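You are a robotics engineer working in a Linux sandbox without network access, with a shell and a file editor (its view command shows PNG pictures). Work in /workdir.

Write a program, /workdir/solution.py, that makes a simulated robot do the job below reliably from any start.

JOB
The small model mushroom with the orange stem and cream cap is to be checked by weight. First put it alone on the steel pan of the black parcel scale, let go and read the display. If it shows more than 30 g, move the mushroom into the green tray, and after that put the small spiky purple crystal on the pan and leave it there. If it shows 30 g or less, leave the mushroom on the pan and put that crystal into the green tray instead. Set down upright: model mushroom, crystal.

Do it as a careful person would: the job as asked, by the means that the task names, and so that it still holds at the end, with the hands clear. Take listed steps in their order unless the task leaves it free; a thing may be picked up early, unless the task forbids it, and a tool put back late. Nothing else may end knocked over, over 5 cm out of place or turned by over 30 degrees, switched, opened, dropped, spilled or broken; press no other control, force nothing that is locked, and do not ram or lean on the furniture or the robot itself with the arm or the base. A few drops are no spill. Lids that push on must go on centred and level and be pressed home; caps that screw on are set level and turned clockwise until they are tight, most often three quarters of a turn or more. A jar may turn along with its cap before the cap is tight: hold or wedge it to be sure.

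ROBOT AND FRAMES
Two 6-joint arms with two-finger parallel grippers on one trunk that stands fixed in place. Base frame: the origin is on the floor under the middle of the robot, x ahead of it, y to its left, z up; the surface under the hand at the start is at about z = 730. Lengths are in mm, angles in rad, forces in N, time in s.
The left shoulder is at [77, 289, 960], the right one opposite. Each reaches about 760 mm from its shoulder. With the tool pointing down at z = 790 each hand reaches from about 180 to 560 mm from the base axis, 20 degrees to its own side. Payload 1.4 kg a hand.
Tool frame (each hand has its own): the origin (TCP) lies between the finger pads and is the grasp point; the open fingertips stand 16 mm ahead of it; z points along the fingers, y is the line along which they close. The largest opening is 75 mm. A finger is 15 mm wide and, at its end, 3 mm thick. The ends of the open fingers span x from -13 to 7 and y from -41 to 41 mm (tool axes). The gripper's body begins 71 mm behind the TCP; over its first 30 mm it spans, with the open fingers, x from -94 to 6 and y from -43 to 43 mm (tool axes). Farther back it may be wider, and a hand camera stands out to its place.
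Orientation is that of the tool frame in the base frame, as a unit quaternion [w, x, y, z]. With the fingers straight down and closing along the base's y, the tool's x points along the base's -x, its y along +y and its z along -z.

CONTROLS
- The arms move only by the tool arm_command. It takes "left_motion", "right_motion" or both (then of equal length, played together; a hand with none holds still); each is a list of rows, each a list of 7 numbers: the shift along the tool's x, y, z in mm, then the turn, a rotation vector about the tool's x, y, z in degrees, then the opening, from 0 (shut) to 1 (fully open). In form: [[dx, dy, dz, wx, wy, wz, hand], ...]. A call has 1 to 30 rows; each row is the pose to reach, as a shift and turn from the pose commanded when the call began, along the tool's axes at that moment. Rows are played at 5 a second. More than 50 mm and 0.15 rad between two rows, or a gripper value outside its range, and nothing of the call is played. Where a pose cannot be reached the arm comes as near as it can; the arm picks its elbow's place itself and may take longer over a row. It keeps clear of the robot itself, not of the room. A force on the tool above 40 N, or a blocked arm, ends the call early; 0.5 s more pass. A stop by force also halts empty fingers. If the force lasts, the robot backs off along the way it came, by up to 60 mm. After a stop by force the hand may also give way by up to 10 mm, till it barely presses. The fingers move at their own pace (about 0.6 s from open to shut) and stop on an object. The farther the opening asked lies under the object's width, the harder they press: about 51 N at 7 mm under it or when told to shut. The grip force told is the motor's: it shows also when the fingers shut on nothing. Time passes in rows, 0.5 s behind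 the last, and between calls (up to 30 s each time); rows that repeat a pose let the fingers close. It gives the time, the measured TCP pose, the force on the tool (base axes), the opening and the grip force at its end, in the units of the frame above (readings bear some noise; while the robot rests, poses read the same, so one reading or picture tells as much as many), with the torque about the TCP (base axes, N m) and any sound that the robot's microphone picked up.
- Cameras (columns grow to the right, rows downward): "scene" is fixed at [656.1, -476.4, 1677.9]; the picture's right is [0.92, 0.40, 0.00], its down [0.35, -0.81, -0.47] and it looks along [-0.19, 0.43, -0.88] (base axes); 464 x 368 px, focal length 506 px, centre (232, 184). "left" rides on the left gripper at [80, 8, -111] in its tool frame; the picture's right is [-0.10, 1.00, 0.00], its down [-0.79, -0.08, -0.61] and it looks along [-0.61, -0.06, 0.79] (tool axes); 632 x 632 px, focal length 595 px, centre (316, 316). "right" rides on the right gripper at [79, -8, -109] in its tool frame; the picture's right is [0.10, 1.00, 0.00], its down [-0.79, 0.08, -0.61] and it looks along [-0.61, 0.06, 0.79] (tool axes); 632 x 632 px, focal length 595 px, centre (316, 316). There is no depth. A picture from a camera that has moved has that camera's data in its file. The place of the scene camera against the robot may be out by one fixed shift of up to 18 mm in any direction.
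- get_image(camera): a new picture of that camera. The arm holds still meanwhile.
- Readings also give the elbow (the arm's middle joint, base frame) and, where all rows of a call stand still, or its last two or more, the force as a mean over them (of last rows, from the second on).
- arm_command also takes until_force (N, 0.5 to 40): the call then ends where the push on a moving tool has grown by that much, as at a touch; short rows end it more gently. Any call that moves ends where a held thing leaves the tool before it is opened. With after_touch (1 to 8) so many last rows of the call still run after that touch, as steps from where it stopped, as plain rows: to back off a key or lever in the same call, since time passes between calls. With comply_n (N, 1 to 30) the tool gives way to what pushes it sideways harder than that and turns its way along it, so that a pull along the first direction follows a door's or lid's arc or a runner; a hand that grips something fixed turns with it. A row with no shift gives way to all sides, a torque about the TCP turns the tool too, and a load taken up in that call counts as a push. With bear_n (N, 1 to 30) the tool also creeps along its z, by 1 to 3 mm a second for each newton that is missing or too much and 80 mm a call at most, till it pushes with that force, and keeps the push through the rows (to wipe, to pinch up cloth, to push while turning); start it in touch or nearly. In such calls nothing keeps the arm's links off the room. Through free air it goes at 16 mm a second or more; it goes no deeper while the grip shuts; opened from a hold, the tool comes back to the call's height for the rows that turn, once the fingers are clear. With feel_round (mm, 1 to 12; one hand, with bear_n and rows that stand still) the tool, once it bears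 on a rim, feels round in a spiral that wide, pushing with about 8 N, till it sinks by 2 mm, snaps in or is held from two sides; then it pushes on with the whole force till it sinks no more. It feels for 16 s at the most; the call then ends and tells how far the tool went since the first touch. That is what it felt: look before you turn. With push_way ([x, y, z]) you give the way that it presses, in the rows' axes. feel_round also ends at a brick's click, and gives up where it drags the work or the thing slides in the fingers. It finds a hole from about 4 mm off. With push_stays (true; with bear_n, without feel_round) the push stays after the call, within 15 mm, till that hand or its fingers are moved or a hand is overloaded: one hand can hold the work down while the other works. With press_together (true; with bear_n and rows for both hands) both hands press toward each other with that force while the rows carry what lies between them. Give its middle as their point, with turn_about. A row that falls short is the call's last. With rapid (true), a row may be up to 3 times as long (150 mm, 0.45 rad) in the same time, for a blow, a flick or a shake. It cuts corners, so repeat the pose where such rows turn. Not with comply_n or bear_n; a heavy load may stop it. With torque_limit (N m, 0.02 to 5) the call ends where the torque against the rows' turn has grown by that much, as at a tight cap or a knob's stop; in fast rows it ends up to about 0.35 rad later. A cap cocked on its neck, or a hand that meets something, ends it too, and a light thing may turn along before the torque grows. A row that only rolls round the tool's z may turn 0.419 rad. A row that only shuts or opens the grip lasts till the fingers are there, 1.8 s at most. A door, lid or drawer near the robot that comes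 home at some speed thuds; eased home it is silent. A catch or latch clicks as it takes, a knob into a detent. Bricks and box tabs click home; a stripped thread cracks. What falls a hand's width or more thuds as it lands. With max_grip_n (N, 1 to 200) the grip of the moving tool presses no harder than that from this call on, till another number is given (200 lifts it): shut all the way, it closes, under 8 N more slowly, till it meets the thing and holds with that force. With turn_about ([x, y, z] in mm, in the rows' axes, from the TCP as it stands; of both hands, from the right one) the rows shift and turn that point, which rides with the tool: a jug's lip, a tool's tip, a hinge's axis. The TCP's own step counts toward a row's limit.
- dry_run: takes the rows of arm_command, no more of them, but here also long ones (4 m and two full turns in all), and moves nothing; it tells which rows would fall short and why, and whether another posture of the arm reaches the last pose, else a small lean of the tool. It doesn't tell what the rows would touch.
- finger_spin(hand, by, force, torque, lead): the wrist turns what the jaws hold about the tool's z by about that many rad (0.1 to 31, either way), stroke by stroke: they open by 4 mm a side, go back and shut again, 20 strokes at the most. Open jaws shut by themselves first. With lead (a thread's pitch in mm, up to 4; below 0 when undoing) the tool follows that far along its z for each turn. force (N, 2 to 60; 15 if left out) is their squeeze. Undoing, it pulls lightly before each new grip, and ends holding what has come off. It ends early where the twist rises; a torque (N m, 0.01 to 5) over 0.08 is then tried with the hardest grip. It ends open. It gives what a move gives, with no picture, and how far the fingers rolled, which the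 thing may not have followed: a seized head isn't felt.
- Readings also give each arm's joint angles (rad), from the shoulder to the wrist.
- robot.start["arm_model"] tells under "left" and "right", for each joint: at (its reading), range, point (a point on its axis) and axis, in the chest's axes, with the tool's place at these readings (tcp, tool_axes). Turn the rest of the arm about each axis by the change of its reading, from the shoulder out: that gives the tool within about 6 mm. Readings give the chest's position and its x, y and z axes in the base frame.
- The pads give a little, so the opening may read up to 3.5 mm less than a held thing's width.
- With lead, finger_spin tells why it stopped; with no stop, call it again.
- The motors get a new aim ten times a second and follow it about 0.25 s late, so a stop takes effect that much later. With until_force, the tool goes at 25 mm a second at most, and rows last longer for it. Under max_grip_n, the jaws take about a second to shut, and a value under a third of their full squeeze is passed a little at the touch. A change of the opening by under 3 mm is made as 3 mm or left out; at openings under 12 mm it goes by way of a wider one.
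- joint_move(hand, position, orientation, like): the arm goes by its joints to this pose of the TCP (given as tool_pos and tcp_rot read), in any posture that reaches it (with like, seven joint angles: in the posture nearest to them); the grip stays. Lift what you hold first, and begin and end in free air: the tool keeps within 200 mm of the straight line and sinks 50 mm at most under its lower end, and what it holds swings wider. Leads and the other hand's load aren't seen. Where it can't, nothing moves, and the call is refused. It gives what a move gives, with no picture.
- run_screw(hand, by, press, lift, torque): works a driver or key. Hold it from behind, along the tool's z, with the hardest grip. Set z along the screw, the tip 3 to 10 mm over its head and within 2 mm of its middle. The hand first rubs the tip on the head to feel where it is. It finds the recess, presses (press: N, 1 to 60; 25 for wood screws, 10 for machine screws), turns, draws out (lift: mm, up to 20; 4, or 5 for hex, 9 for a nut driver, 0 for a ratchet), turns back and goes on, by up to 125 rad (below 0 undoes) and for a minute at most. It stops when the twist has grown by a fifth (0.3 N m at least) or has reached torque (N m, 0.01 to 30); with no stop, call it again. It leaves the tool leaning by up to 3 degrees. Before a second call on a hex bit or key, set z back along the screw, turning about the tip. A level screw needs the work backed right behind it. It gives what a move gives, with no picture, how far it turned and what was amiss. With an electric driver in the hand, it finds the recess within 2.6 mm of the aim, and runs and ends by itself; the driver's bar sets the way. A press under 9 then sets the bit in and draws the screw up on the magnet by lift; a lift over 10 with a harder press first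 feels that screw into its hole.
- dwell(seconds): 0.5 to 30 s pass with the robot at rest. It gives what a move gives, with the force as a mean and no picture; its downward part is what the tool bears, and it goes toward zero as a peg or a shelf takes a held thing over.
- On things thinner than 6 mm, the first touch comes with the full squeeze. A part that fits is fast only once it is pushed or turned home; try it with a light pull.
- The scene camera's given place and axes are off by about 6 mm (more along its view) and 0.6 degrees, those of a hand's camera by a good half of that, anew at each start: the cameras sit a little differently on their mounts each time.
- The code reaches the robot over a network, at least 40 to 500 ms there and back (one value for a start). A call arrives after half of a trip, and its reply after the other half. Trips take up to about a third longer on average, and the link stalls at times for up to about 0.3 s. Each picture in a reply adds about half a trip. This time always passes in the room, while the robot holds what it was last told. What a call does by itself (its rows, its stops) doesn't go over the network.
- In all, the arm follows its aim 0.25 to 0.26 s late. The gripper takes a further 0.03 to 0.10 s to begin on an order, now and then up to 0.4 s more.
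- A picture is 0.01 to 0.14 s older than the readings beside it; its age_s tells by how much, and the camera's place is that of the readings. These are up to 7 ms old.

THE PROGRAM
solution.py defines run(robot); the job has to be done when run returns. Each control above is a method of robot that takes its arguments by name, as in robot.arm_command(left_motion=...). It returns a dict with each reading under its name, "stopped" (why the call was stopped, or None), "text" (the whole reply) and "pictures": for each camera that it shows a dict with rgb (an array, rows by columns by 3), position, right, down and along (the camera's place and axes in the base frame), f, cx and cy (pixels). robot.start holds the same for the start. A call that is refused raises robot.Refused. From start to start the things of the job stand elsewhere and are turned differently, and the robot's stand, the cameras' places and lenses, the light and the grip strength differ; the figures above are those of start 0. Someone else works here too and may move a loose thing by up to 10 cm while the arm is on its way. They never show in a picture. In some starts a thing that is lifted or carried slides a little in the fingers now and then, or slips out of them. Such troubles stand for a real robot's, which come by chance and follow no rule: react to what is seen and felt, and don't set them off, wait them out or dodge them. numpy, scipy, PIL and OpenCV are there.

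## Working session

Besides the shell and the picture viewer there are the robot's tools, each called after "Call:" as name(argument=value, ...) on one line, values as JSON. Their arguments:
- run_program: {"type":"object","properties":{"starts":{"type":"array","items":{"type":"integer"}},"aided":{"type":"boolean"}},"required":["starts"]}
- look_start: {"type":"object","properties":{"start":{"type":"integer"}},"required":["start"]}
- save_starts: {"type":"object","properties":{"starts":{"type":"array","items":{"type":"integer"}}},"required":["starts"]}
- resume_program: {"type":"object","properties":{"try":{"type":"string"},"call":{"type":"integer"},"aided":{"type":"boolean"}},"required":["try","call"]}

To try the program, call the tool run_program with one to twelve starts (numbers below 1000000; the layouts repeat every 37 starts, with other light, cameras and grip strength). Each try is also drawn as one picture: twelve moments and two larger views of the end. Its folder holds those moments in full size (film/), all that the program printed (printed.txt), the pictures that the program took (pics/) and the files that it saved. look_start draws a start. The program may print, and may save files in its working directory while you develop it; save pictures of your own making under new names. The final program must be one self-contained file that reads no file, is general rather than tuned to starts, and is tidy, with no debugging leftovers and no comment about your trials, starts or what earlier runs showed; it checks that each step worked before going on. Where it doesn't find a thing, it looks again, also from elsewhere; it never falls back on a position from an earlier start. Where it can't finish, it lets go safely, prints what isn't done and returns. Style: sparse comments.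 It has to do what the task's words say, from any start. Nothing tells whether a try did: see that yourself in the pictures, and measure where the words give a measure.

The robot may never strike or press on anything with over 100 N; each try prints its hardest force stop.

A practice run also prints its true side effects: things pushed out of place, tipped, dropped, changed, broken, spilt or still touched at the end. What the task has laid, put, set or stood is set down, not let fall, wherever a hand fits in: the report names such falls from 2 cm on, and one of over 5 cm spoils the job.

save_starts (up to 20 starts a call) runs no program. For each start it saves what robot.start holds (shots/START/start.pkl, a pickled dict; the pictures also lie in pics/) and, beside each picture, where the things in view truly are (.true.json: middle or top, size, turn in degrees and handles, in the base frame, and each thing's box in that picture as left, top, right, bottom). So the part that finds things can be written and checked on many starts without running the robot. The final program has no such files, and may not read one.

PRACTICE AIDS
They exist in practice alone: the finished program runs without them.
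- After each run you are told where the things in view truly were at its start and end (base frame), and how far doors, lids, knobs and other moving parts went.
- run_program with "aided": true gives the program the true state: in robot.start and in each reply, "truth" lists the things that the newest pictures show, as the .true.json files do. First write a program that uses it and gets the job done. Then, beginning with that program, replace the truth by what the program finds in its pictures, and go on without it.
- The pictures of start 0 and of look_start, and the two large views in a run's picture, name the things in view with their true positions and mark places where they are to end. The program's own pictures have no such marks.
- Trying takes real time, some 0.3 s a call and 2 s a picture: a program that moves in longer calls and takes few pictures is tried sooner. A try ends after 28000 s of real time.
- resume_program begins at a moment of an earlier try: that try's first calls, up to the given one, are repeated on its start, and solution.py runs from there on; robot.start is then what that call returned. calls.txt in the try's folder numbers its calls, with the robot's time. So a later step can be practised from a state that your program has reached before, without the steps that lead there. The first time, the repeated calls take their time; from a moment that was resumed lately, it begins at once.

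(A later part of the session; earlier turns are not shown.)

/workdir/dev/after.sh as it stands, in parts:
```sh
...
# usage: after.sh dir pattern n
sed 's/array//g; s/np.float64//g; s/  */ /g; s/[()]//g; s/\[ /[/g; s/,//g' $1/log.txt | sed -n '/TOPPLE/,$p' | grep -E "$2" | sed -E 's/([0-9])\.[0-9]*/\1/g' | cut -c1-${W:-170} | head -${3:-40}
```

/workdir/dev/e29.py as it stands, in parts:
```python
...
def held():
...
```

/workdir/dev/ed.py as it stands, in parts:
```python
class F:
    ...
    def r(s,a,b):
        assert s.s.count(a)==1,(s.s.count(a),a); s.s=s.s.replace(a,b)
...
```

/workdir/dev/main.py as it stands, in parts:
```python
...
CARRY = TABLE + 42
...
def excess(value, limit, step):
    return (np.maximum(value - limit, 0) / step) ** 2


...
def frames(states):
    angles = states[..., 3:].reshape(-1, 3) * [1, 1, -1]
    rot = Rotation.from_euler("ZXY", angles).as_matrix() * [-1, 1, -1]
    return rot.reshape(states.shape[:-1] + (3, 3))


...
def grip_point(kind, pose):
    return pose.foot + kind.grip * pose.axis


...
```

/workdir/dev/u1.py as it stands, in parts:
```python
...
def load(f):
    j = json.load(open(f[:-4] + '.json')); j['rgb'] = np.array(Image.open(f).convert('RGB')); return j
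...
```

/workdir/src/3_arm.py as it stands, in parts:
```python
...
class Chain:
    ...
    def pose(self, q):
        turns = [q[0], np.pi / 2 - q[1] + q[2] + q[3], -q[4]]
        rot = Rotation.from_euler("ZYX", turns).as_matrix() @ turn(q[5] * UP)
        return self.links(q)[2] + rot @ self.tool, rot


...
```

Call:
run_program(starts=[3,8,14,20,26], aided=true)

```text
start 3: the program ran to its end; ended at 319 s after 228 calls; force stops 0; side effects: none; picture: runs/072_start3/film.png
truly, at the start (base frame, mm): model mushroom middle [532.0, -228.0, 761.0], turned -139.0 degrees; parcel scale pan top [468.0, 90.0, 748.0], turned -90.0 degrees; finished parts tray middle [664.0, 168.0, 740.0], turned -151.0 degrees; model crystal middle [374.0, -64.0, 751.0], turned -20.0 degrees; parcel scale tare button middle [364.0, 35.0, 749.0], slid to -0.0 (shut 0.0, open 2.0); parcel scale middle [450.0, 90.0, 739.0], turned -90.0 degrees; ring diorama middle [450.0, -365.0, 829.0], turned -142.0 degrees; model cat middle [369.0, -268.0, 750.0], turned -126.0 degrees; model turtle middle [386.0, -208.0, 738.0], turned -121.0 degrees; model penguin middle [385.0, -150.0, 747.0], turned -144.0 degrees; model frog middle [450.0, -160.0, 745.0], turned -142.0 degrees
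truly, at the end (base frame, mm): model mushroom middle [666.0, 172.0, 765.0], turned 44.0 degrees; parcel scale pan top [468.0, 90.0, 748.0], turned -90.0 degrees; finished parts tray middle [664.0, 168.0, 740.0], turned -151.0 degrees; model crystal middle [472.0, 90.0, 769.0], turned 3.0 degrees; ring diorama middle [450.0, -365.0, 829.0], turned -142.0 degrees; model cat middle [369.0, -268.0, 750.0], turned -126.0 degrees; model turtle middle [386.0, -208.0, 738.0], turned -121.0 degrees
truly, parts that move: parcel scale tare button slides from 0 (shut) to 2 (open) mm: -0 at the start, -0 to -0 on the way, -0 at the end; first jointed lizard sixth link turns from -30 (shut) to 30 (open) degrees: -14 at the start, -14 to -14 on the way, -14 at the end; first jointed lizard fifth link turns from -30 (shut) to 30 (open) degrees: -22 at the start, -22 to -22 on the way, -22 at the end; first jointed lizard fourth link turns from -30 (shut) to 30 (open) degrees: -16 at the start, -16 to -16 on the way, -16 at the end; first jointed lizard third link turns from -30 (shut) to 30 (open) degrees: 8 at the start, 8 to 8 on the way, 8 at the end; first jointed lizard second link turns from -30 (shut) to 30 (open) degrees: 18 at the start, 18 to 18 on the way, 18 at the end; second jointed lizard sixth link turns from -30 (shut) to 30 (open) degrees: -14 at the start, -14 to -14 on the way, -14 at the end; first jointed lizard first link turns from -30 (shut) to 30 (open) degrees: 14 at the start, 14 to 14 on the way, 14 at the end
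The display shows 55 g.
Trying again: laid on its side.
Trying again: put on its cap.
Done.

start 8: the program ran to its end; ended at 774 s after 413 calls; force stops 0; side effects: none; picture: runs/072_start8/film.png
truly, at the start (base frame, mm): model mushroom middle [414.0, -227.0, 761.0], turned -105.0 degrees; parcel scale pan top [418.0, 90.0, 748.0], turned -90.0 degrees; finished parts tray middle [583.0, -5.0, 740.0], turned 90.0 degrees; model crystal middle [329.0, -82.0, 751.0], turned 135.0 degrees; parcel scale tare button middle [314.0, 35.0, 749.0], slid to -0.0 (shut 0.0, open 2.0); model penguin middle [335.0, -150.0, 747.0], turned -144.0 degrees; model turtle middle [336.0, -208.0, 738.0], turned -121.0 degrees; model cat middle [319.0, -268.0, 750.0], turned -126.0 degrees; model frog middle [400.0, -160.0, 745.0], turned -142.0 degrees; ring diorama middle [400.0, -365.0, 829.0], turned -142.0 degrees; parcel scale middle [400.0, 90.0, 739.0], turned -90.0 degrees; first jointed lizard sixth link middle [560.0, -248.0, 735.0], turned to -14.0 degrees (shut -30.0, open 30.0); first jointed lizard fifth link middle [587.0, -236.0, 736.0], turned to -22.0 degrees (shut -30.0, open 30.0); second jointed lizard sixth link middle [595.0, -280.0, 735.0], turned to -14.0 degrees (shut -30.0, open 30.0); first jointed lizard fourth link middle [610.0, -217.0, 736.0], turned to -16.0 degrees (shut -30.0, open 30.0); first jointed lizard third link middle [624.0, -192.0, 737.0], turned to 8.0 degrees (shut -30.0, open 30.0)
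truly, at the end (base frame, mm): model mushroom middle [584.0, -7.0, 765.0], turned -146.0 degrees; parcel scale pan top [415.0, 91.0, 748.0], turned -89.0 degrees; finished parts tray middle [583.0, -5.0, 740.0], turned 90.0 degrees; model crystal middle [425.0, 89.0, 769.0], turned 131.0 degrees; ring diorama middle [400.0, -365.0, 829.0], turned -142.0 degrees; model cat middle [319.0, -268.0, 750.0], turned -126.0 degrees; model turtle middle [336.0, -208.0, 738.0], turned -121.0 degrees; model penguin middle [335.0, -150.0, 747.0], turned -144.0 degrees
truly, parts that move: parcel scale tare button slides from 0 (shut) to 2 (open) mm: -0 at the start, -0 to -0 on the way, -0 at the end; first jointed lizard sixth link turns from -30 (shut) to 30 (open) degrees: -14 at the start, -14 to -14 on the way, -14 at the end; first jointed lizard fifth link turns from -30 (shut) to 30 (open) degrees: -22 at the start, -22 to -22 on the way, -22 at the end; second jointed lizard sixth link turns from -30 (shut) to 30 (open) degrees: -14 at the start, -14 to -14 on the way, -14 at the end; first jointed lizard fourth link turns from -30 (shut) to 30 (open) degrees: -16 at the start, -16 to -16 on the way, -16 at the end; first jointed lizard third link turns from -30 (shut) to 30 (open) degrees: 8 at the start, 8 to 8 on the way, 8 at the end; second jointed lizard fifth link turns from -30 (shut) to 30 (open) degrees: -22 at the start, -22 to -22 on the way, -22 at the end; first jointed lizard second link turns from -30 (shut) to 30 (open) degrees: 18 at the start, 18 to 18 on the way, 18 at the end
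Trying again: laid on its side.
Trying again: the mushroom is not where it was.
Trying again: the mushroom is not where it was.
Trying again: the fingers did not close on the mushroom.
Trying again: put on its cap.
Trying again: the fingers did not get round the mushroom.
Trying again: the mushroom is not where it was set down.
The display shows 55 g.
Done.

start 14: the program ran to its end; ended at 336 s after 194 calls; force stops 1, the hardest at 40 N; side effects: mushroom tipped; picture: runs/072_start14/film.png
truly, at the start (base frame, mm): model mushroom middle [522.0, -160.0, 761.0], turned -107.0 degrees; parcel scale pan top [468.0, 90.0, 748.0], turned -90.0 degrees; finished parts tray middle [695.0, 152.0, 740.0], turned 90.0 degrees; model crystal middle [510.0, -67.0, 751.0], turned -166.0 degrees; parcel scale tare button middle [364.0, 35.0, 749.0], slid to -0.0 (shut 0.0, open 2.0); parcel scale middle [450.0, 90.0, 739.0], turned -90.0 degrees; ring diorama middle [450.0, -365.0, 829.0], turned -142.0 degrees; model cat middle [369.0, -268.0, 750.0], turned -126.0 degrees; model penguin middle [385.0, -150.0, 747.0], turned -144.0 degrees; model turtle middle [386.0, -208.0, 738.0], turned -121.0 degrees; model frog middle [450.0, -160.0, 745.0], turned -142.0 degrees
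truly, at the end (base frame, mm): model mushroom middle [441.0, 87.0, 771.0], turned -164.0 degrees; parcel scale pan top [470.0, 86.0, 748.0], turned -89.0 degrees; finished parts tray middle [695.0, 152.0, 740.0], turned 90.0 degrees; model crystal middle [510.0, -67.0, 751.0], turned -166.0 degrees; ring diorama middle [450.0, -365.0, 829.0], turned -142.0 degrees; model cat middle [369.0, -268.0, 750.0], turned -126.0 degrees; model turtle middle [386.0, -208.0, 738.0], turned -121.0 degrees
truly, parts that move: parcel scale tare button slides from 0 (shut) to 2 (open) mm: -0 at the start, -0 to -0 on the way, -0 at the end; first jointed lizard sixth link turns from -30 (shut) to 30 (open) degrees: -14 at the start, -14 to -14 on the way, -14 at the end; first jointed lizard fifth link turns from -30 (shut) to 30 (open) degrees: -22 at the start, -22 to -22 on the way, -22 at the end; first jointed lizard fourth link turns from -30 (shut) to 30 (open) degrees: -16 at the start, -16 to -16 on the way, -16 at the end; second jointed lizard sixth link turns from -30 (shut) to 30 (open) degrees: -14 at the start, -14 to -14 on the way, -14 at the end; first jointed lizard third link turns from -30 (shut) to 30 (open) degrees: 8 at the start, 8 to 8 on the way, 8 at the end; first jointed lizard second link turns from -30 (shut) to 30 (open) degrees: 18 at the start, 18 to 18 on the way, 18 at the end; second jointed lizard fifth link turns from -30 (shut) to 30 (open) degrees: -22 at the start, -22 to -22 on the way, -22 at the end
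Trying again: the mushroom is not where it was.
Trying again: laid on its side.
Trying again: the left arm stopped: stopped in row 6 (left hand): the held thing left the tool; the commanded pose is now the measured one.
Trying again: the left arm stopped: stopped in row 22 (left hand): the force on the tool passed its limit at 40 N (the readings are from after the stop); the commanded pose is now the measured one.
Trying again: the left arm stopped: stopped in row 7 (left hand): the held thing left the tool; the commanded pose is now the measured one.
Trying again: put on its cap.
Trying again: the left arm stopped: stopped in row 1 (left hand): the held thing left the tool; the commanded pose is now the measured one.
Trying again: the left arm stopped: stopped in row 3 (left hand): the held thing left the tool; the commanded pose is now the measured one.
Stopped: the mushroom could not be brought to the pan. Not done: weighing the mushroom; putting the mushroom and the crystal where the weight says.

start 20: the program ran to its end; ended at 376 s after 261 calls; force stops 0; side effects: none; picture: runs/072_start20/film.png
truly, at the start (base frame, mm): model mushroom middle [607.0, -135.0, 761.0], turned 14.0 degrees; parcel scale pan top [468.0, 140.0, 748.0], turned -90.0 degrees; finished parts tray middle [702.0, 200.0, 740.0], turned -7.0 degrees; model crystal middle [589.0, -28.0, 751.0], turned 104.0 degrees; model penguin middle [385.0, -100.0, 747.0], turned -144.0 degrees; parcel scale tare button middle [364.0, 85.0, 749.0], slid to -0.0 (shut 0.0, open 2.0); model turtle middle [386.0, -158.0, 738.0], turned -121.0 degrees; parcel scale middle [450.0, 140.0, 739.0], turned -90.0 degrees; model cat middle [369.0, -218.0, 750.0], turned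 -126.0 degrees; model frog middle [450.0, -110.0, 745.0], turned -142.0 degrees; ring diorama middle [450.0, -315.0, 829.0], turned -142.0 degrees; first jointed lizard sixth link middle [610.0, -198.0, 735.0], turned to -14.0 degrees (shut -30.0, open 30.0); first jointed lizard fifth link middle [638.0, -186.0, 736.0], turned to -22.0 degrees (shut -30.0, open 30.0); first jointed lizard fourth link middle [660.0, -167.0, 736.0], turned to -16.0 degrees (shut -30.0, open 30.0); second jointed lizard sixth link middle [645.0, -230.0, 735.0], turned to -14.0 degrees (shut -30.0, open 30.0); first jointed lizard third link middle [674.0, -142.0, 737.0], turned to 8.0 degrees (shut -30.0, open 30.0)
truly, at the end (base frame, mm): model mushroom middle [688.0, 199.0, 765.0], turned -92.0 degrees; parcel scale pan top [468.0, 140.0, 748.0], turned -90.0 degrees; finished parts tray middle [702.0, 200.0, 740.0], turned -7.0 degrees; model crystal middle [472.0, 141.0, 769.0], turned 113.0 degrees; ring diorama middle [450.0, -315.0, 829.0], turned -142.0 degrees
truly, parts that move: parcel scale tare button slides from 0 (shut) to 2 (open) mm: -0 at the start, -0 to -0 on the way, -0 at the end; first jointed lizard sixth link turns from -30 (shut) to 30 (open) degrees: -14 at the start, -14 to -14 on the way, -14 at the end; first jointed lizard fifth link turns from -30 (shut) to 30 (open) degrees: -22 at the start, -22 to -22 on the way, -22 at the end; first jointed lizard fourth link turns from -30 (shut) to 30 (open) degrees: -16 at the start, -16 to -16 on the way, -16 at the end; second jointed lizard sixth link turns from -30 (shut) to 30 (open) degrees: -14 at the start, -14 to -14 on the way, -14 at the end; first jointed lizard third link turns from -30 (shut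) to 30 (open) degrees: 8 at the start, 8 to 8 on the way, 8 at the end; first jointed lizard second link turns from -30 (shut) to 30 (open) degrees: 18 at the start, 18 to 18 on the way, 18 at the end; first jointed lizard first link turns from -30 (shut) to 30 (open) degrees: 14 at the start, 14 to 14 on the way, 14 at the end
Trying again: laid on its side.
Trying again: put on its cap.
Trying again: the left arm fell short.
Trying again: the mushroom is not where it was set down.
The display shows 55 g.
Trying again: the crystal is not where it was.
Done.

start 26: the program ran to its end; ended at 492 s after 294 calls; force stops 0; side effects: penguin tipped; penguin was pushed out of place; picture: runs/072_start26/film.png
truly, at the start (base frame, mm): model mushroom middle [653.0, -229.0, 761.0], turned -95.0 degrees; parcel scale pan top [518.0, 140.0, 748.0], turned -90.0 degrees; finished parts tray middle [681.0, 166.0, 740.0], turned 88.0 degrees; model crystal middle [530.0, 10.0, 751.0], turned 107.0 degrees; parcel scale tare button middle [414.0, 85.0, 749.0], slid to -0.0 (shut 0.0, open 2.0); parcel scale middle [500.0, 140.0, 739.0], turned -90.0 degrees; ring diorama middle [500.0, -315.0, 829.0], turned -142.0 degrees; model penguin middle [435.0, -100.0, 747.0], turned -144.0 degrees; model frog middle [500.0, -110.0, 745.0], turned -142.0 degrees; model cat middle [419.0, -218.0, 750.0], turned -126.0 degrees; model turtle middle [436.0, -158.0, 738.0], turned -121.0 degrees
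truly, at the end (base frame, mm): model mushroom middle [684.0, 161.0, 765.0], turned -85.0 degrees; parcel scale pan top [518.0, 140.0, 748.0], turned -90.0 degrees; finished parts tray middle [681.0, 166.0, 740.0], turned 88.0 degrees; model crystal middle [517.0, 138.0, 769.0], turned -174.0 degrees; ring diorama middle [500.0, -315.0, 829.0], turned -142.0 degrees; model cat middle [419.0, -218.0, 750.0], turned -126.0 degrees
truly, parts that move: parcel scale tare button slides from 0 (shut) to 2 (open) mm: -0 at the start, -0 to -0 on the way, -0 at the end; first jointed lizard sixth link turns from -30 (shut) to 30 (open) degrees: -14 at the start, -15.1 to -14 on the way, -15.1 at the end; first jointed lizard fifth link turns from -30 (shut) to 30 (open) degrees: -22 at the start, -26.4 to -22 on the way, -26.4 at the end; first jointed lizard fourth link turns from -30 (shut) to 30 (open) degrees: -16 at the start, -19.4 to -16 on the way, -19.4 at the end; first jointed lizard third link turns from -30 (shut) to 30 (open) degrees: 8 at the start, 7.1 to 8 on the way, 7.1 at the end; first jointed lizard second link turns from -30 (shut) to 30 (open) degrees: 18 at the start, 18 to 18 on the way, 18 at the end; second jointed lizard sixth link turns from -30 (shut) to 30 (open) degrees: -14 at the start, -14 to -14 on the way, -14 at the end; second jointed lizard fifth link turns from -30 (shut) to 30 (open) degrees: -22 at the start, -22 to -22 on the way, -22 at the end
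Trying again: laid on its side.
Trying again: put on its cap.
The display shows 55 g.
Trying again: the crystal is not where it was.
Done.
```

```bash
cd /workdir && for s in 14; do echo == $s; grep -vE "route|align|nudge|survey|candidates|follow|locate|calibrate|outline|pick ok" runs/072_start$s/log.txt | sed -n '/TOPPLE/,$p' | sed 's/array//g; s/; the commanded.*//; s/  */ /g' | head -90 | cut -c1-170; done
```

```text
== 14
 74.2 #46 TOPPLE mushroom [459.7 86. 748. ] 190.0972007113594 [435.4 81. 793.6 -37. 43.6 59.6]
 84.3 #49 grip 75.0 75.1 [435.5 82.1 793.8]
 90.7 #51 grip 0 0.0 [436.5 81.2 841.3]
 92.5 #52 grip 75.0 75.1 [436.5 81.1 841.2]
101.7 #56 measure mushroom (([463.8, 96. , 769.9]), ([-57. , 1.4])) exp [448. 104.6 748. ] true ([442.0, 104.0, 771.0], 85, -87.0)
101.7 #56 cheapest_move 10.6 ('left', ([413.7, 97.3, 777. , -1.5, 0. , -10.7]), ([429.5, 113.6, 769.3, -30. , 0. , 58. ]))
107.1 #58 measure mushroom (([465.3, 98.7, 768.3]), ([-57. , 2.5])) exp [463.8 96. 768.5] true ([442.0, 104.0, 771.0], 85, -87.0)
117.3 #66 grip 0 47.0 [411.9 102.3 777.4]
118.6 #68 check_hold grip in tool [-3.7 -0.3 24.1] axis [-56.9 5.9] foot [453.7 98.8 772.4] true ([432.0, 106.0, 771.0], 85, -90.0)
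122.5 #69 STOPPED stopped in row 6 (left hand): the held thing left the tool
122.5 #69 place TROUBLE the left arm stopped: stopped in row 6 (left hand): the held thing left the tool
123.9 #70 grip 0 0.0 [384.8 113.3 810.8]
127.5 #72 grip 75.0 75.1 [370.9 118.4 868.3]
134.7 #76 measure mushroom (([435.3, 99.8, 780.8]), ([-53.1, 20.7])) exp [423.6 108.3 748. ] true ([420.0, 111.0, 771.0], 85, -102.0)
134.7 #76 cheapest_move 9.5 ('left', ([388.9, 117.9, 789.7, -21.3, 0. , -15.7]), ([429.2, 113.8, 769.8, -30. , 0. , 53. ]))
140.9 #78 measure mushroom (([440. , 98.3, 768.7]), ([-54.2, 17.7])) exp [435.3 99.8 780.8] true ([420.0, 111.0, 771.0], 85, -102.0)
142.8 #80 measure mushroom (([440. , 98.2, 768.3]), ([-54.2, 17.8])) exp [440. 98.3 768.7] true ([420.0, 111.0, 771.0], 85, -102.0)
150.2 #85 grip 0 46.7 [390.3 115.2 773.6]
151.5 #87 check_hold grip in tool [-6. -0.3 -2. ] axis [-55.1 15.6] foot [441.4 99.9 795.5] true ([422.0, 110.0, 795.0], 86, -100.0)
157.7 #88 MOVED parcel scale tare button [364.0, 35.0, 749.0] [367.0, 30.0, 749.0]
157.7 #88 MOVED parcel scale [450.0, 90.0, 739.0] [452.0, 86.0, 739.0]
157.7 #88 STOPPED stopped in row 22 (left hand): the force on the tool passed its limit at 40 N (the readings are from after the stop)
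157.7 #88 place TROUBLE the left arm stopped: stopped in row 22 (left hand): the force on the tool passed its limit at 40 N (the readings are from after the stop)
159.0 #89 grip 0 46.7 [400. 193.2 765.6]
164.1 #91 check_hold grip in tool [-6.8 -1.2 1.3] axis [-54.8 16.5] foot [439.2 97.6 795.7] true ([421.0, 111.0, 798.0], 81, -94.0)
166.6 #93 check_hold grip in tool [-5.3 -0.1 -2.5] axis [-52.8 19.2] foot [434.3 98.7 794.6] true ([417.0, 112.0, 799.0], 78, -91.0)
170.2 #97 check_hold grip in tool [-6.6 -1.4 1. ] axis [-54.5 17.1] foot [436.9 100.6 795.3] true ([418.0, 114.0, 798.0], 80, -94.0)
172.9 #100 check_hold grip in tool [-5.2 -0.1 -2.5] axis [-52.9 19.5] foot [436.6 98.4 779.7] true ([419.0, 112.0, 783.0], 79, -93.0)
180.2 #107 grip 55.7 55.6 [386. 118.4 778.5]
181.7 #108 grip 66.0 65.6 [386.4 118.1 778.1]
183.6 #109 place ok
191.4 #113 measure mushroom (([433. , 104. , 778.5]), ([-52.4, 22.4])) exp [419.4 110.8 748. ] true ([416.0, 114.0, 771.0], 85, -104.0)
191.4 #113 cheapest_move 9.3 ('left', ([387.2, 123.5, 787.5, -23.1, 0. , -15.7]), ([429.2, 113.8, 769.8, -30. , 0. , 53. ]))
197.2 #115 measure mushroom (([434.9, 103.9, 768.5]), ([-53.3, 20.2])) exp [433. 104. 778.5] true ([416.0, 114.0, 771.0], 85, -104.0)
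199.1 #117 measure mushroom (([434.8, 103.8, 768.2]), ([-53.2, 20.4])) exp [434.9 103.9 768.5] true ([416.0, 114.0, 771.0], 85, -104.0)
207.6 #123 grip 0 47.0 [386.7 122.2 774.3]
208.9 #125 check_hold grip in tool [-5.4 -0.2 21.7] axis [-52.6 22.6] foot [427.7 104.9 773.2] true ([411.0, 114.0, 771.0], 85, -106.0)
212.2 #126 STOPPED stopped in row 7 (left hand): the held thing left the tool
212.2 #126 place TROUBLE the left arm stopped: stopped in row 7 (left hand): the held thing left the tool
213.4 #127 grip 0 0.0 [327.5 154.5 815.1]
217.3 #129 grip 75.0 74.8 [313.7 164. 872.1]
224.5 #133 measure mushroom (([368.5, 101.4, 769.9]), ([-42.7, 37.8])) exp [353.2 112.1 748. ] true ([354.0, 120.0, 771.0], 84, -135.0)
224.5 #133 cheapest_move 9.1 ('left', ([331.3, 134.4, 777.4, -41.6, 0. , -15.7]), ([429.2, 113.8, 769.8, -30. , 0. , 53. ]))
230.6 #135 measure mushroom (([367.3, 100.8, 770.7]), ([-42.6, 37.9])) exp [368.5 101.4 768.5] true ([354.0, 120.0, 771.0], 84, -135.0)
238.0 #140 grip 0 47.8 [330.2 135.9 778.1]
239.4 #142 check_hold grip in tool [-3.9 1.6 -1. ] axis [-40.5 40.3] foot [366.4 103. 797.8] true ([354.0, 121.0, 794.0], 84, -136.0)
244.7 #144 check_hold grip in tool [-4.7 -0.2 -0.1] axis [-24.2 10.9] foot [447.2 104.5 828.6] true ([444.0, 109.0, 800.0], 150, -105.0)
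247.2 #147 check_hold grip in tool [-4.7 -0.2 -0.1] axis [-22. 13.4] foot [448.6 103.6 834.4] true ([446.0, 108.0, 805.0], 151, -106.0)
249.0 #149 check_hold grip in tool [-4.7 -0.2 -0.1] axis [-22.9 13.2] foot [447.2 103.2 815.4] true ([444.0, 108.0, 786.0], 150, -106.0)
257.4 #157 grip 56.8 57.0 [428.1 114.5 764.8]
258.9 #158 grip 66.0 65.9 [428. 114. 764.8]
261.3 #159 place ok
261.3 #159 UPTURNED
268.6 #163 measure mushroom (([439.5, 96.6, 806.9]), ([-19.6, 22.1])) exp [428.9 103.4 748. ] true ([440.0, 104.0, 775.0], 155, -119.0)
268.6 #163 cheapest_move inf None
268.6 #163 cheapest_move 18.9 ('left', ([420.1, 118.4, 766.4, -48.5, 0. , 54. ]), ([450.2, 260. , 759. , 0. , 0. , -10.7]))
278.1 #165 measure mushroom (([439.5, 94.6, 806.3]), ([-16.9, 19.8])) exp [439.5 96.6 805. ] true ([440.0, 104.0, 775.0], 155, -119.0)
290.1 #172 grip 0 47.5 [422.8 114.8 766.7]
291.4 #174 check_hold grip in tool [-3. -0.1 4.8] axis [-17.6 19.8] foot [436.9 96.7 829.1] true ([451.0, 86.0, 771.0], 84, -129.0)
293.5 #175 STOPPED stopped in row 1 (left hand): the held thing left the tool
293.5 #175 place TROUBLE the left arm stopped: stopped in row 1 (left hand): the held thing left the tool
294.8 #176 grip 0 0.0 [419. 119.7 789.1]
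299.4 #178 grip 75.0 75.1 [364.6 181.6 845.7]
307.3 #182 measure mushroom (([464.6, 54.4, 769.6]), ([-35.5, 44.6])) exp [452.5 67.6 748. ] true ([454.0, 77.0, 771.0], 84, -144.0)
307.3 #182 cheapest_move 9.9 ('left', ([433. , 94.1, 769.8, -51.5, 0. , 54.3]), ([ 465.7, 98.6, 792.9, -115.6, 0. , -30. ]))
313.2 #184 measure mushroom (([464.3, 53.7, 770.3]), ([-35.7, 44.4])) exp [464.6 54.4 768.5] true ([454.0, 77.0, 771.0], 84, -144.0)
323.4 #189 grip 0 48.1 [434.1 92.8 771.5]
326.3 #190 STOPPED stopped in row 3 (left hand): the held thing left the tool
326.3 #190 pick TROUBLE the left arm stopped: stopped in row 3 (left hand): the held thing left the tool
327.6 #191 grip 0 0.0 [437.6 90.7 800.3]
331.9 #193 grip 75.0 75.1 [382.9 155.1 855.5]
331.9 #193 bring TROUBLE the mushroom could not be brought to the pan
335.9 #194 cpu 50.836775746
```

```bash
cd /workdir && for s in 26; do echo == $s; grep -E "MOVED|TOPPLE|UPTURNED|cheapest|TROUBLE|bring|SOUND" runs/072_start$s/log.txt | sed 's/array//g; s/; the commanded.*//; s/  */ /g' | awk '!($3=="cheapest_move" && $2==p) {print} {p=$2}' | head -50 | cut -c1-170; done
```

```text
== 26
 42.6 #28 cheapest_move 18.9 ('right', ([ 650.1, -225.8, 761.3, -43. , 0. , 50. ]), ([512. , 141.2, 779.3, 44.3, 0. , 50. ]))
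 73.2 #43 MOVED first jointed lizard first link [756.0, -92.0, 738.0] [757.0, -91.0, 738.0]
 73.2 #43 MOVED first jointed lizard second link [737.0, -115.0, 738.0] [738.0, -113.0, 738.0]
 73.2 #43 MOVED first jointed lizard third link [724.0, -142.0, 737.0] [725.0, -140.0, 737.0]
 73.2 #43 MOVED first jointed lizard fourth link [710.0, -167.0, 736.0] [709.0, -164.0, 736.0]
 73.2 #43 MOVED first jointed lizard fifth link [688.0, -186.0, 736.0] [685.0, -180.0, 736.0]
 73.2 #43 MOVED first jointed lizard sixth link [660.0, -198.0, 735.0] [656.0, -187.0, 735.0]
 74.7 #45 TOPPLE mushroom [590.3 -59.9 730. ] 319.2052671417463 [610.3 -76.4 770.7 10.1 34.8 22.3]
153.2 #72 cheapest_move 21.5 ('right', ([636.4, -83.6, 763.8, 138.4, -11.5, -20.7]), ([535.3, 162.6, 770.3, 60. , 0. , 48. ]))
191.1 #91 MOVED model frog [500.0, -110.0, 745.0] [467.0, -111.0, 745.0]
191.1 #91 MOVED model penguin [435.0, -100.0, 747.0] [422.0, -110.0, 746.0]
213.3 #109 UPTURNED
227.4 #115 cheapest_move inf None
274.5 #146 cheapest_move 210.1 ('left', ([437.9, 284.4, 760.4, -57.4, 0. , -41.4]), ([513.7, 142.7, 779.1, -56.6, 0. , 60. ]))
313.2 #174 cheapest_move 9.6 ('left', ([435.8, 282.8, 760.2, -60.9, 0. , -24.3]), ([513.7, 142.7, 779.1, -56.6, 0. , 60. ]))
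354.4 #202 bring ok
366.0 #209 cheapest_move 6.4 ('left', ([507.1, 147.7, 779.9, -18.8, 0. , 40. ]), ([669.5, 171.4, 765.9, -11.9, 0. , 40. ]))
420.8 #246 bring ok
426.5 #248 cheapest_move 6.5 ('left', ([523.7, 10.6, 752.2, -32. , 0. , 25. ]), ([507.3, 145. , 770.2, -19.1, 0. , 25. ]))
431.7 #250 pick TROUBLE the crystal is not where it was
442.0 #255 cheapest_move 6.5 ('left', ([476.3, -16.1, 752.8, -62.5, 0. , 20. ]), ([507. , 142.1, 770.8, 5.9, 0. , 20. ]))
486.5 #291 bring ok
490.8 #293 bring ok
490.8 #294 bring ok
```

```bash
cd /workdir && awk '{n=substr($2,2)+0; if (n>=72 && n<=93) print}' runs/072_start26/log.txt | grep -v cheapest | sed 's/array//g; s/  */ /g' | cut -c1-200; echo; awk '{n=substr($2,2)+0; if (n>=87 && n<=89) print}' runs/072_start14/log.txt | sed 's/array//g; s/  */ /g' | cut -c1-200; grep cheapest runs/072_start26/log.txt | sed 's/array//g; s/  */ /g' | awk '{n=substr($2,2)+0; if (n>=110) print}'
```

```text
153.2 #72 measure mushroom (([600.2, -50.1, 751.9]), ([ 42.6, -37.8])) exp [558.9 18.7 730. ] true ([628.0, -72.0, 752.0], 84, -121.0)
153.2 #72 locate ok
153.2 #72 route [ 386. -116.8 837.9 62.9 -3.8 6.1] [ 433.1 -223.1 814.5 89.5 -7.6 -18.7] cost [0.1 0.3 3.6]
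165.8 #73 follow r to [617.9 -82.4 824.1 138.4 -11.5 -25.7] err [ 0.2 1. -0.1 -0.1 0. 0.1] lead [-1.4 0.8 -3.9] w 74.8
165.8 #74 measure mushroom (([603.1, -50.1, 751.8]), ([ 45.2, -34.7])) exp [600.2 -50.1 750.5] true ([628.0, -72.0, 752.0], 84, -121.0)
167.8 #75 follow r to [631.2 -80.9 800.3 142.4 -11.5 -25.7] err [-0.7 0.5 1.6 -0.3 0. 0. ] lead [ 1.5 -0.3 -3.9] w 74.8
169.0 #76 follow r to [635.7 -80.8 786.3 142.4 -11.5 -25.7] err [ 0.1 0.7 -0.7 0.2 -0.1 0.2] lead [ 1.3 -1. -3.1] w 74.8
169.9 #77 follow r to [639.4 -80.7 775.1 142.4 -11.5 -25.7] err [-3.2 -2.9 0.2 0.2 0.8 0.2] lead [ 2. -1.3 -4. ] w 74.8
170.9 #78 follow r to [639.4 -80.7 775.1 142.4 -11.5 -25.7] err [ 1.3 1. 0.2 0. -0.2 -0.2] lead [-0.3 -1.3 -4.2] w 74.8
171.9 #79 follow r to [641.2 -80.7 769.5 142.4 -11.5 -25.7] err [ 1.9 1.3 0.8 -0. -0.6 -0.4] lead [ 0.3 -0.7 -4.3] w 74.8
172.9 #80 follow r to [641.2 -80.7 769.5 142.4 -11.5 -25.7] err [ 1.8 2.6 6.6 0.4 -0.7 -0.2] lead [ 3.9 -0.3 9.6] w 74.8
173.9 #81 follow r to [641.2 -80.7 769.5 142.4 -11.5 -25.7] err [ 3. -0.1 6.4 0.1 -0.6 -0.2] lead [-2.1 -3.4 -8.2] w 74.8
174.8 #82 follow r to [641.2 -80.7 769.5 142.4 -11.5 -25.7] err [-2.9 -2.3 -6.9 0. 1.1 0.4] lead [-3.8 -2.8 -8.4] w 74.8
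175.8 #83 follow r to [641.2 -80.7 769.5 142.4 -11.5 -25.7] err [-3.5 -1.6 -8.1 -0.1 1. 0.2] lead [2.6 0.4 9.1] w 74.8
176.7 #84 follow r to [641.2 -80.7 769.5 142.4 -11.5 -25.7] err [ 1.8 0.2 3. -0. -0.7 -0.4] lead [ 3.6 2.5 10.1] w 74.8
177.7 #85 follow r to [641.2 -80.7 769.5 142.4 -11.5 -25.7] err [ 3.6 1.4 6.8 0. -1.1 -0.4] lead [-1.4 0.4 -4.4] w 74.8
178.7 #86 follow r to [641.2 -80.7 769.5 142.4 -11.5 -25.7] err [ 1.2 0.1 2.3 -0.3 -0.2 -0. ] lead [-2.1 -1.4 -6. ] w 74.8
181.8 #88 grip 0 48.0 [642. -81. 769.]
183.2 #89 follow r to [642. -81. 795. 142.1 -11.5 -25.7] err [-4.5 -1.8 -9.6 0. 1.1 0.5] lead [ 4.9 2. 14. ] w 48.0
183.2 #90 check_hold grip in tool [-9.1 -0.4 8.6] axis [ 46.7 -32.7] foot [599. -52.8 769.9] true ([624.0, -73.0, 767.0], 85, -118.0)
183.2 #90 pick ok
183.2 #90 route [ 378.9 -141.2 799.2 95.5 -5.7 -15.4] [334.9 -76.7 775.1 36.7 -1.2 15.6] cost [12.4 0.2 0.1]
191.1 #91 MOVED model frog [500.0, -110.0, 745.0] [467.0, -111.0, 745.0]
191.1 #91 MOVED model penguin [435.0, -100.0, 747.0] [422.0, -110.0, 746.0]
194.5 #92 follow r to [474. 108.6 792.1 28.2 3.4 42.2] err [-3.6 -1.3 -4.3 0.2 0. -0.8] lead [3.9 2.6 1.5] w 47.8
194.5 #93 check_hold grip in tool [-9.9 0.2 10.5] axis [-20. -10.8] foot [499.1 123.2 828.7] true ([493.0, 115.0, 798.0], 152, 83.0)

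151.5 #87 check_hold grip in tool [-6. -0.3 -2. ] axis [-55.1 15.6] foot [441.4 99.9 795.5] true ([422.0, 110.0, 795.0], 86, -100.0)
151.5 #87 pick ok
151.5 #87 route [393.4 233. 765.1 -16.5 0.6 -6.4] [390.2 232.6 759.3 -27.7 1.3 24.7] cost [0.1 0. 2. ]
157.7 #88 MOVED parcel scale tare button [364.0, 35.0, 749.0] [367.0, 30.0, 749.0]
157.7 #88 MOVED parcel scale [450.0, 90.0, 739.0] [452.0, 86.0, 739.0]
157.7 #88 STOPPED stopped in row 22 (left hand): the force on the tool passed its limit at 40 N (the readings are from after the stop); the commanded pose is now the measured one
157.7 #88 follow TROUBLE the left arm stopped: stopped in row 22 (left hand): the force on the tool passed its limit at 40 N (the readings are from after the stop); the commanded pose is now the measu
157.7 #88 place TROUBLE the left arm stopped: stopped in row 22 (left hand): the force on the tool passed its limit at 40 N (the readings are from after the stop); the commanded pose is now the measur
159.0 #89 grip 0 46.7 [400. 193.2 765.6]
159.0 #89 route [337.1 268.4 764.4 -32.5 3.3 9.6] [295.8 163.5 774.5 -9.7 1.6 -5.1] cost [6.8 0. 0. ]
227.4 #115 cheapest_move inf None
227.4 #115 cheapest_move 19.4 ('left', ([ 484.5, 122.6, 774.2, -123.1, 0. , -19.8]), ([442. , 285. , 752.7, -60. , 0. , 45.7]))
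274.5 #146 cheapest_move 210.1 ('left', ([437.9, 284.4, 760.4, -57.4, 0. , -41.4]), ([513.7, 142.7, 779.1, -56.6, 0. , 60. ]))
274.5 #146 cheapest_move 17.9 ('left', ([435.8, 287.7, 752.2, -57.4, 0. , 8.6]), ([441.9, 285.3, 755. , -60. , 0. , 25.7]))
313.2 #174 cheapest_move 9.6 ('left', ([435.8, 282.8, 760.2, -60.9, 0. , -24.3]), ([513.7, 142.7, 779.1, -56.6, 0. , 60. ]))
366.0 #209 cheapest_move 6.4 ('left', ([507.1, 147.7, 779.9, -18.8, 0. , 40. ]), ([669.5, 171.4, 765.9, -11.9, 0. , 40. ]))
426.5 #248 cheapest_move 6.5 ('left', ([523.7, 10.6, 752.2, -32. , 0. , 25. ]), ([507.3, 145. , 770.2, -19.1, 0. , 25. ]))
442.0 #255 cheapest_move 6.5 ('left', ([476.3, -16.1, 752.8, -62.5, 0. , 20. ]), ([507. , 142.1, 770.8, 5.9, 0. , 20. ]))
```

View /workdir/runs/072_start26/film.png

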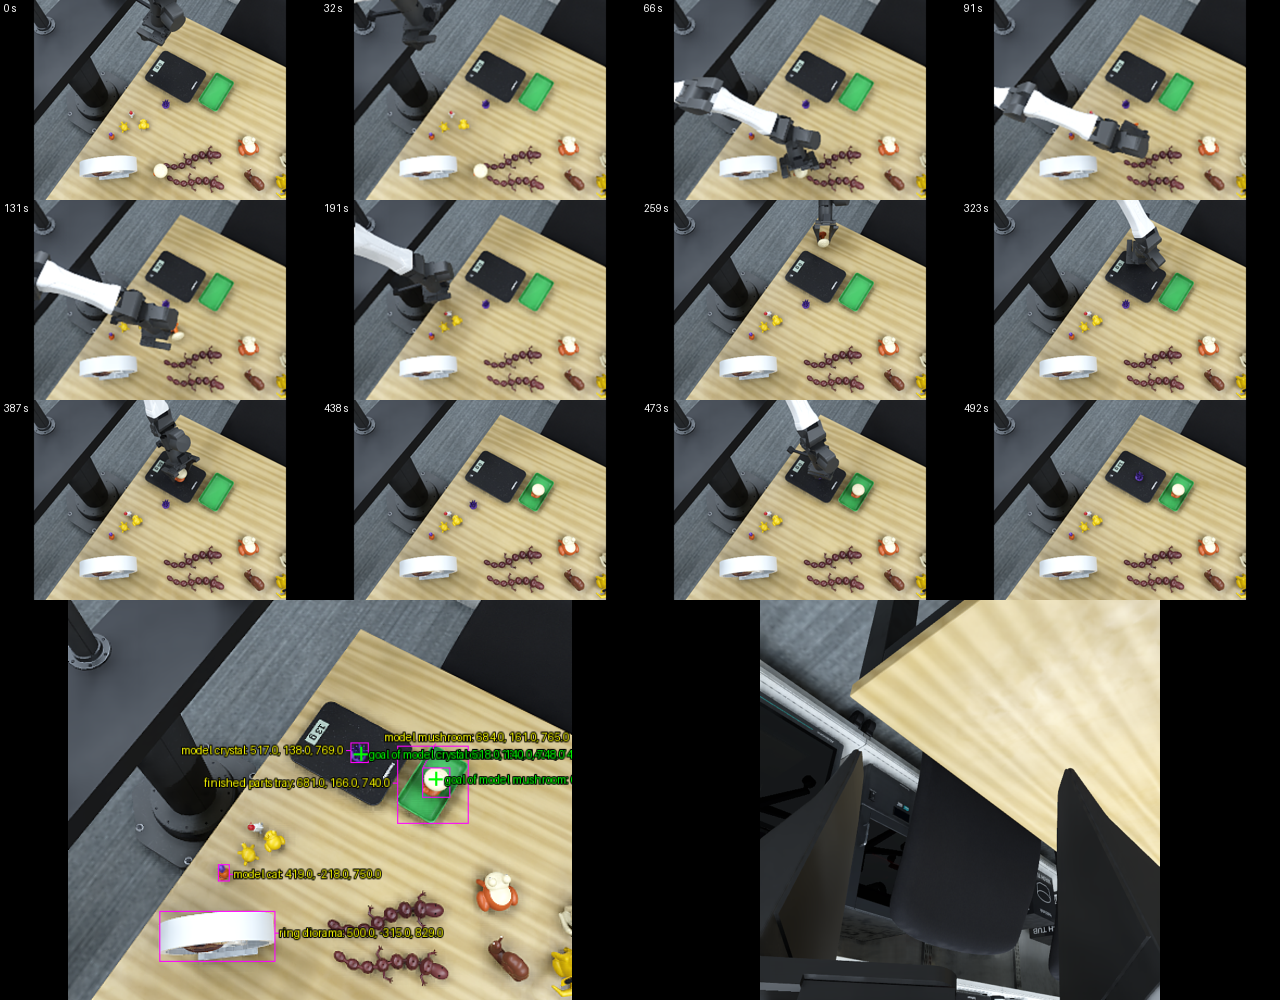

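```bash
cd /workdir && cat > dev/e50.py <<'E'
from ed import F
with F('src/3_arm.py') as f:
    f.r('''                height = excess(states[..., 2] + frames(states)[..., 2, :] @ self.load.pose.foot, CARRY, 20)
''','''                height = excess(self.underside(states), CARRY, 20)
''')
    f.r('''    def route(self, goal):
''','''    def underside(self, states):
        """Height of the load's lowest part, whichever way up it is held."""
        (kind, pose, _), up = self.load, frames(states)[..., 2, :]
        return states[..., 2] + np.minimum(up @ pose.foot, up @ grip_point(kind, pose) - kind.radius)

    def route(self, goal):
''')
with F('src/4_job.py') as f:
    f.r('''        for _ in range(8):
            try:
                self.locate''','''        for _ in range(12):
            try:
                self.locate''')
E
cd dev && python3 e50.py && cd .. && python3 dev/build.py && python3 dev/names.py && python3 dev/build.py dbg topple upturn
for s in 8 20; do echo == $s; grep -E "MOVED|TOPPLE|UPTURNED|cheapest|TROUBLE|measure|grip 0" runs/072_start$s/log.txt | sed -n '/TOPPLE/,$p' | sed 's/array//g; s/; the commanded.*//; s/  */ /g; s/mushroom//' | head -$([ $s = 8 ] && echo 62 || echo 22) | cut -c1-150; done
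```

```text
USED ONCE run
long lines 0
== 8
 70.3 #39 TOPPLE  [414.4 40.6 748. ] 305.6115458174424 [426.4 19. 793.6 -13.2 37.3 -4.8]
 87.0 #44 grip 0 0.0 [425.5 20.9 839.2]
 98.1 #49 measure  None exp [477.7 18.2 748. ] true ([478.0, -1.0, 758.0], 107, 156.0)
106.0 #51 measure  None exp [477.7 18.2 748. ] true ([478.0, -1.0, 758.0], 107, 156.0)
112.2 #53 measure  (([494.6, 31.2, 766.2]), ([-47.7, -31.3])) exp [425.5 20.9 748. ] true ([478.0, -1.0, 758.0], 107, 156.0)
112.2 #53 cheapest_move 13.6 ('left', ([452.5, 4.6, 781.4, 33.3, -11.5, -15.7]), ([436.4, 125.2, 769.8, -30. , 0. , 53. ]))
118.1 #55 measure  None exp [494.6 31.2 768.5] true ([478.0, -1.0, 758.0], 107, 156.0)
118.1 #55 pick TROUBLE the  is not where it was
130.8 #60 measure  None exp [477.6 18.1 748. ] true ([478.0, -1.0, 758.0], 107, 156.0)
137.1 #62 measure  None exp [477.6 18.1 748. ] true ([478.0, -1.0, 758.0], 107, 156.0)
142.7 #64 measure  None exp [494.6 31.2 748. ] true ([478.0, -1.0, 758.0], 107, 156.0)
149.0 #66 measure  None exp [494.6 31.2 748. ] true ([478.0, -1.0, 758.0], 107, 156.0)
155.0 #68 measure  None exp [771.1 -41.9 730. ] true ([478.0, -1.0, 758.0], 107, 156.0)
158.8 #70 measure  None exp [771.1 -41.9 730. ] true ([478.0, -1.0, 758.0], 107, 156.0)
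161.8 #72 measure  None exp [604.6 31.2 734. ] true ([478.0, -1.0, 758.0], 107, 156.0)
166.5 #74 measure  None exp [604.6 31.2 734. ] true ([478.0, -1.0, 758.0], 107, 156.0)
173.2 #76 measure  None exp [549.6 126.4 730. ] true ([478.0, -1.0, 758.0], 107, 156.0)
179.2 #78 measure  None exp [549.6 126.4 730. ] true ([478.0, -1.0, 758.0], 107, 156.0)
184.0 #80 measure  None exp [439.6 126.4 748. ] true ([478.0, -1.0, 758.0], 107, 156.0)
189.9 #82 measure  None exp [439.6 126.4 748. ] true ([478.0, -1.0, 758.0], 107, 156.0)
197.1 #84 measure  (([482.9, 38.1, 766.5]), ([-40.8, -39.9])) exp [384.6 31.2 748. ] true ([478.0, -1.0, 758.0], 107, 156.0)
197.1 #84 cheapest_move 14.8 ('left', ([447. , 4.3, 781.8, 44.4, -11.5, -20.7]), ([436.2, 125.4, 770.3, -30. , 0. , 48. ]))
203.1 #86 measure  None exp [482.9 38.1 768.5] true ([478.0, -1.0, 758.0], 107, 156.0)
203.1 #86 pick TROUBLE the  is not where it was
215.5 #91 measure  None exp [477.7 18.5 748. ] true ([478.0, -1.0, 758.0], 107, 156.0)
222.2 #93 measure  None exp [477.7 18.5 748. ] true ([478.0, -1.0, 758.0], 107, 156.0)
228.2 #95 measure  None exp [482.9 38.1 748. ] true ([478.0, -1.0, 758.0], 107, 156.0)
234.5 #97 measure  None exp [482.9 38.1 748. ] true ([478.0, -1.0, 758.0], 107, 156.0)
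240.3 #99 measure  None exp [771.6 -42.1 730. ] true ([478.0, -1.0, 758.0], 107, 156.0)
244.0 #101 measure  None exp [771.6 -42.1 730. ] true ([478.0, -1.0, 758.0], 107, 156.0)
248.9 #103 measure  None exp [592.9 38.1 734. ] true ([478.0, -1.0, 758.0], 107, 156.0)
253.8 #105 measure  None exp [592.9 38.1 734. ] true ([478.0, -1.0, 758.0], 107, 156.0)
259.7 #107 measure  None exp [537.9 133.3 730. ] true ([478.0, -1.0, 758.0], 107, 156.0)
266.3 #109 measure  None exp [537.9 133.3 730. ] true ([478.0, -1.0, 758.0], 107, 156.0)
271.2 #111 measure  (([473.7, 46.2, 778. ]), ([-17. , -51.8])) exp [427.9 133.3 748. ] true ([478.0, -1.0, 758.0], 107, 156.0)
271.2 #111 cheapest_move 8.1 ('right', ([458.4, -0.5, 774.8, 71.9, 0. , 8. ]), ([438.6, 117. , 769.8, 60. , 0. , 53. ]))
283.4 #114 measure  (([484.7, 25.7, 780. ]), ([-18. , -49.6])) exp [473.7 46.2 786.6] true ([478.0, -1.0, 758.0], 107, 156.0)
286.9 #117 measure  (([485.1, 25.8, 778.7]), ([-18.3, -49.8])) exp [484.7 25.7 780. ] true ([478.0, -1.0, 758.0], 107, 156.0)
305.5 #129 MOVED parcel scale [400.0, 90.0, 739.0] [399.0, 92.0, 739.0]
305.5 #129 STOPPED stopped in row 1 (right hand): the held thing left the tool
307.0 #130 grip 0 0.0 [472.1 -32.7 769.2]
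308.9 #131 pick TROUBLE the fingers did not close on the 
321.7 #137 measure  (([441.2, 43.9, 794.8]), ([ 31.1, -27.8])) exp [468. 17.2 748. ] true ([481.0, 1.0, 758.0], 106, -153.0)
321.7 #137 cheapest_move 8.0 ('left', ([460.7, 26.5, 773.5, -41.8, 0. , 16.8]), ([436.5, 125.2, 776.1, -30. , 0. , -3. ]))
327.2 #139 measure  (([449.5, 39. , 796.5]), ([ 27.3, -24.7])) exp [441.2 43.9 800.2] true ([481.0, 1.0, 758.0], 106, -153.0)
330.7 #141 measure  (([451.4, 40.4, 797.5]), ([ 25.5, -25.7])) exp [449.5 39. 796.5] true ([481.0, 1.0, 758.0], 106, -153.0)
343.8 #150 grip 0 50.4 [469.5 27.6 766.9]
366.5 #167 UPTURNED
374.6 #171 measure  (([425.3, 132.6, 803.2]), ([ 38.1, -25. ])) exp [434.1 120.2 748. ] true ([448.0, 108.0, 777.0], 140, -153.0)
374.6 #171 cheapest_move inf None
374.6 #171 cheapest_move 16.7 ('left', ([450. , 116.3, 773.1, -33.3, 0. , 2.6]), ([378. , 253. , 752.7, -60. , 0. , 45.7]))
384.3 #173 measure  (([432.7, 127. , 805.9]), ([ 21.5, -16.3])) exp [425.3 132.6 797.6] true ([448.0, 108.0, 777.0], 140, -153.0)
384.3 #173 pick TROUBLE 
386.7 #174 cheapest_move inf None
386.7 #174 cheapest_move 89.0 ('right', ([445. , 116.8, 773.1, -37.1, 11.5, -11.9]), ([ 506.3, -195.4, 758.7, -60. , 0. , 55.7]))
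399.6 #177 measure  (([434.8, 126.7, 800.8]), ([30.7, -3.5])) exp [432.7 127. 805.7] true ([448.0, 108.0, 777.0], 140, -153.0)
403.2 #180 measure  (([435.5, 126.9, 800.2]), ([30.6, -3.3])) exp [434.8 126.7 800.8] true ([448.0, 108.0, 777.0], 140, -153.0)
444.7 #202 MOVED parcel scale [399.0, 92.0, 739.0] [399.0, 91.0, 739.0]
446.4 #203 MOVED parcel scale tare button [314.0, 35.0, 749.0] [313.0, 35.0, 749.0]
446.4 #203 MOVED parcel scale [399.0, 91.0, 739.0] [398.0, 91.0, 739.0]
458.7 #210 MOVED parcel scale tare button [313.0, 35.0, 749.0] [312.0, 35.0, 749.0]
460.5 #211 MOVED parcel scale [398.0, 91.0, 739.0] [397.0, 91.0, 739.0]
== 20
 68.6 #49 TOPPLE  [ 592.2 -116.7 730. ] 104.48484039905618 [581.6 -95.7 774.8 49.8 -46.9 8. ]
 85.3 #54 grip 0 0.0 [583.9 -96.1 822.9]
 98.0 #60 measure  (([ 574.3, -120.7, 751.2]), ([-16.2, 54.7])) exp [ 575.7 -107.4 730. ] true ([569.0, -97.0, 752.0], 84, 21.0)
 98.0 #60 cheapest_move 2385.4 ('right', ([559.3, -72.8, 762.9, -73.5, 11.5, -10.7]), ([702.8, 202.9, 755.3, 30. , 0. , 58. ]))
 98.0 #60 cheapest_move 2494.7 ('right', ([559.3, -72.8, 762.9, -73.5, 11.5, -10.7]), ([717.7, 201. , 755.3, 30. , 0. , 58. ]))
 98.0 #60 cheapest_move 18.1 ('right', ([563.7, -84. , 757.9, 106.5, -11.5, 35.7]), ([439.7, -30.9, 760.6, 120. , 0. , -33. ]))
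 98.0 #60 cheapest_move 16.5 ('right', ([559.4, -73.2, 763.4, -73.5, 11.5, -15.7]), ([445.9, 143.1, 769.8, 60. , 0. , 53. ]))
106.9 #62 measure  (([ 575.4, -119.4, 749.1]), ([-10.7, 56. ])) exp [ 574.3 -120.7 750.5] true ([569.0, -97.0, 752.0], 84, 21.0)
108.5 #64 measure  (([ 575. , -118. , 748.9]), ([-10.9, 56. ])) exp [ 575.4 -119.4 749.1] true ([569.0, -97.0, 752.0], 84, 21.0)
120.5 #75 grip 0 47.5 [562. -70.2 759.7]
146.5 #95 UPTURNED
154.1 #99 measure  (([457.1, 165.5, 808.2]), ([-11.9, -24.9])) exp [463.5 174.1 748. ] true ([447.0, 145.0, 777.0], 150, 88.0)
154.1 #99 cheapest_move inf None
154.1 #99 cheapest_move 19.0 ('left', ([ 449.6, 149.6, 774.5, -115.5, 0. , -26.2]), ([380.9, 288. , 753.3, -30. , 0. , 40.7]))
164.8 #101 measure  (([459.9, 167.9, 809.8]), ([-12.5, -24.2])) exp [457.1 165.5 805.6] true ([447.0, 145.0, 777.0], 150, 88.0)
166.9 #104 measure  (([459.4, 167.5, 809.2]), ([-12.4, -23.9])) exp [459.9 167.9 809.8] true ([447.0, 145.0, 777.0], 150, 88.0)
176.2 #111 grip 0 44.7 [453. 152.2 778.8]
200.4 #132 follow TROUBLE the left arm fell short
200.4 #132 place TROUBLE the left arm fell short
202.3 #134 follow TROUBLE the left arm fell short
209.1 #138 measure  (([341.8, 304.2, 752. ]), ([ 48.4, -30.1])) exp [353.6 291.2 730. ] true ([364.0, 277.0, 752.0], 83, -102.0)
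209.1 #138 cheapest_move 9.5 ('left', ([376.2, 282.8, 760.1, -31.9, 0. , -24.3]), ([474. , 147.9, 779.1, -57.7, 0. , 60. ]))
```

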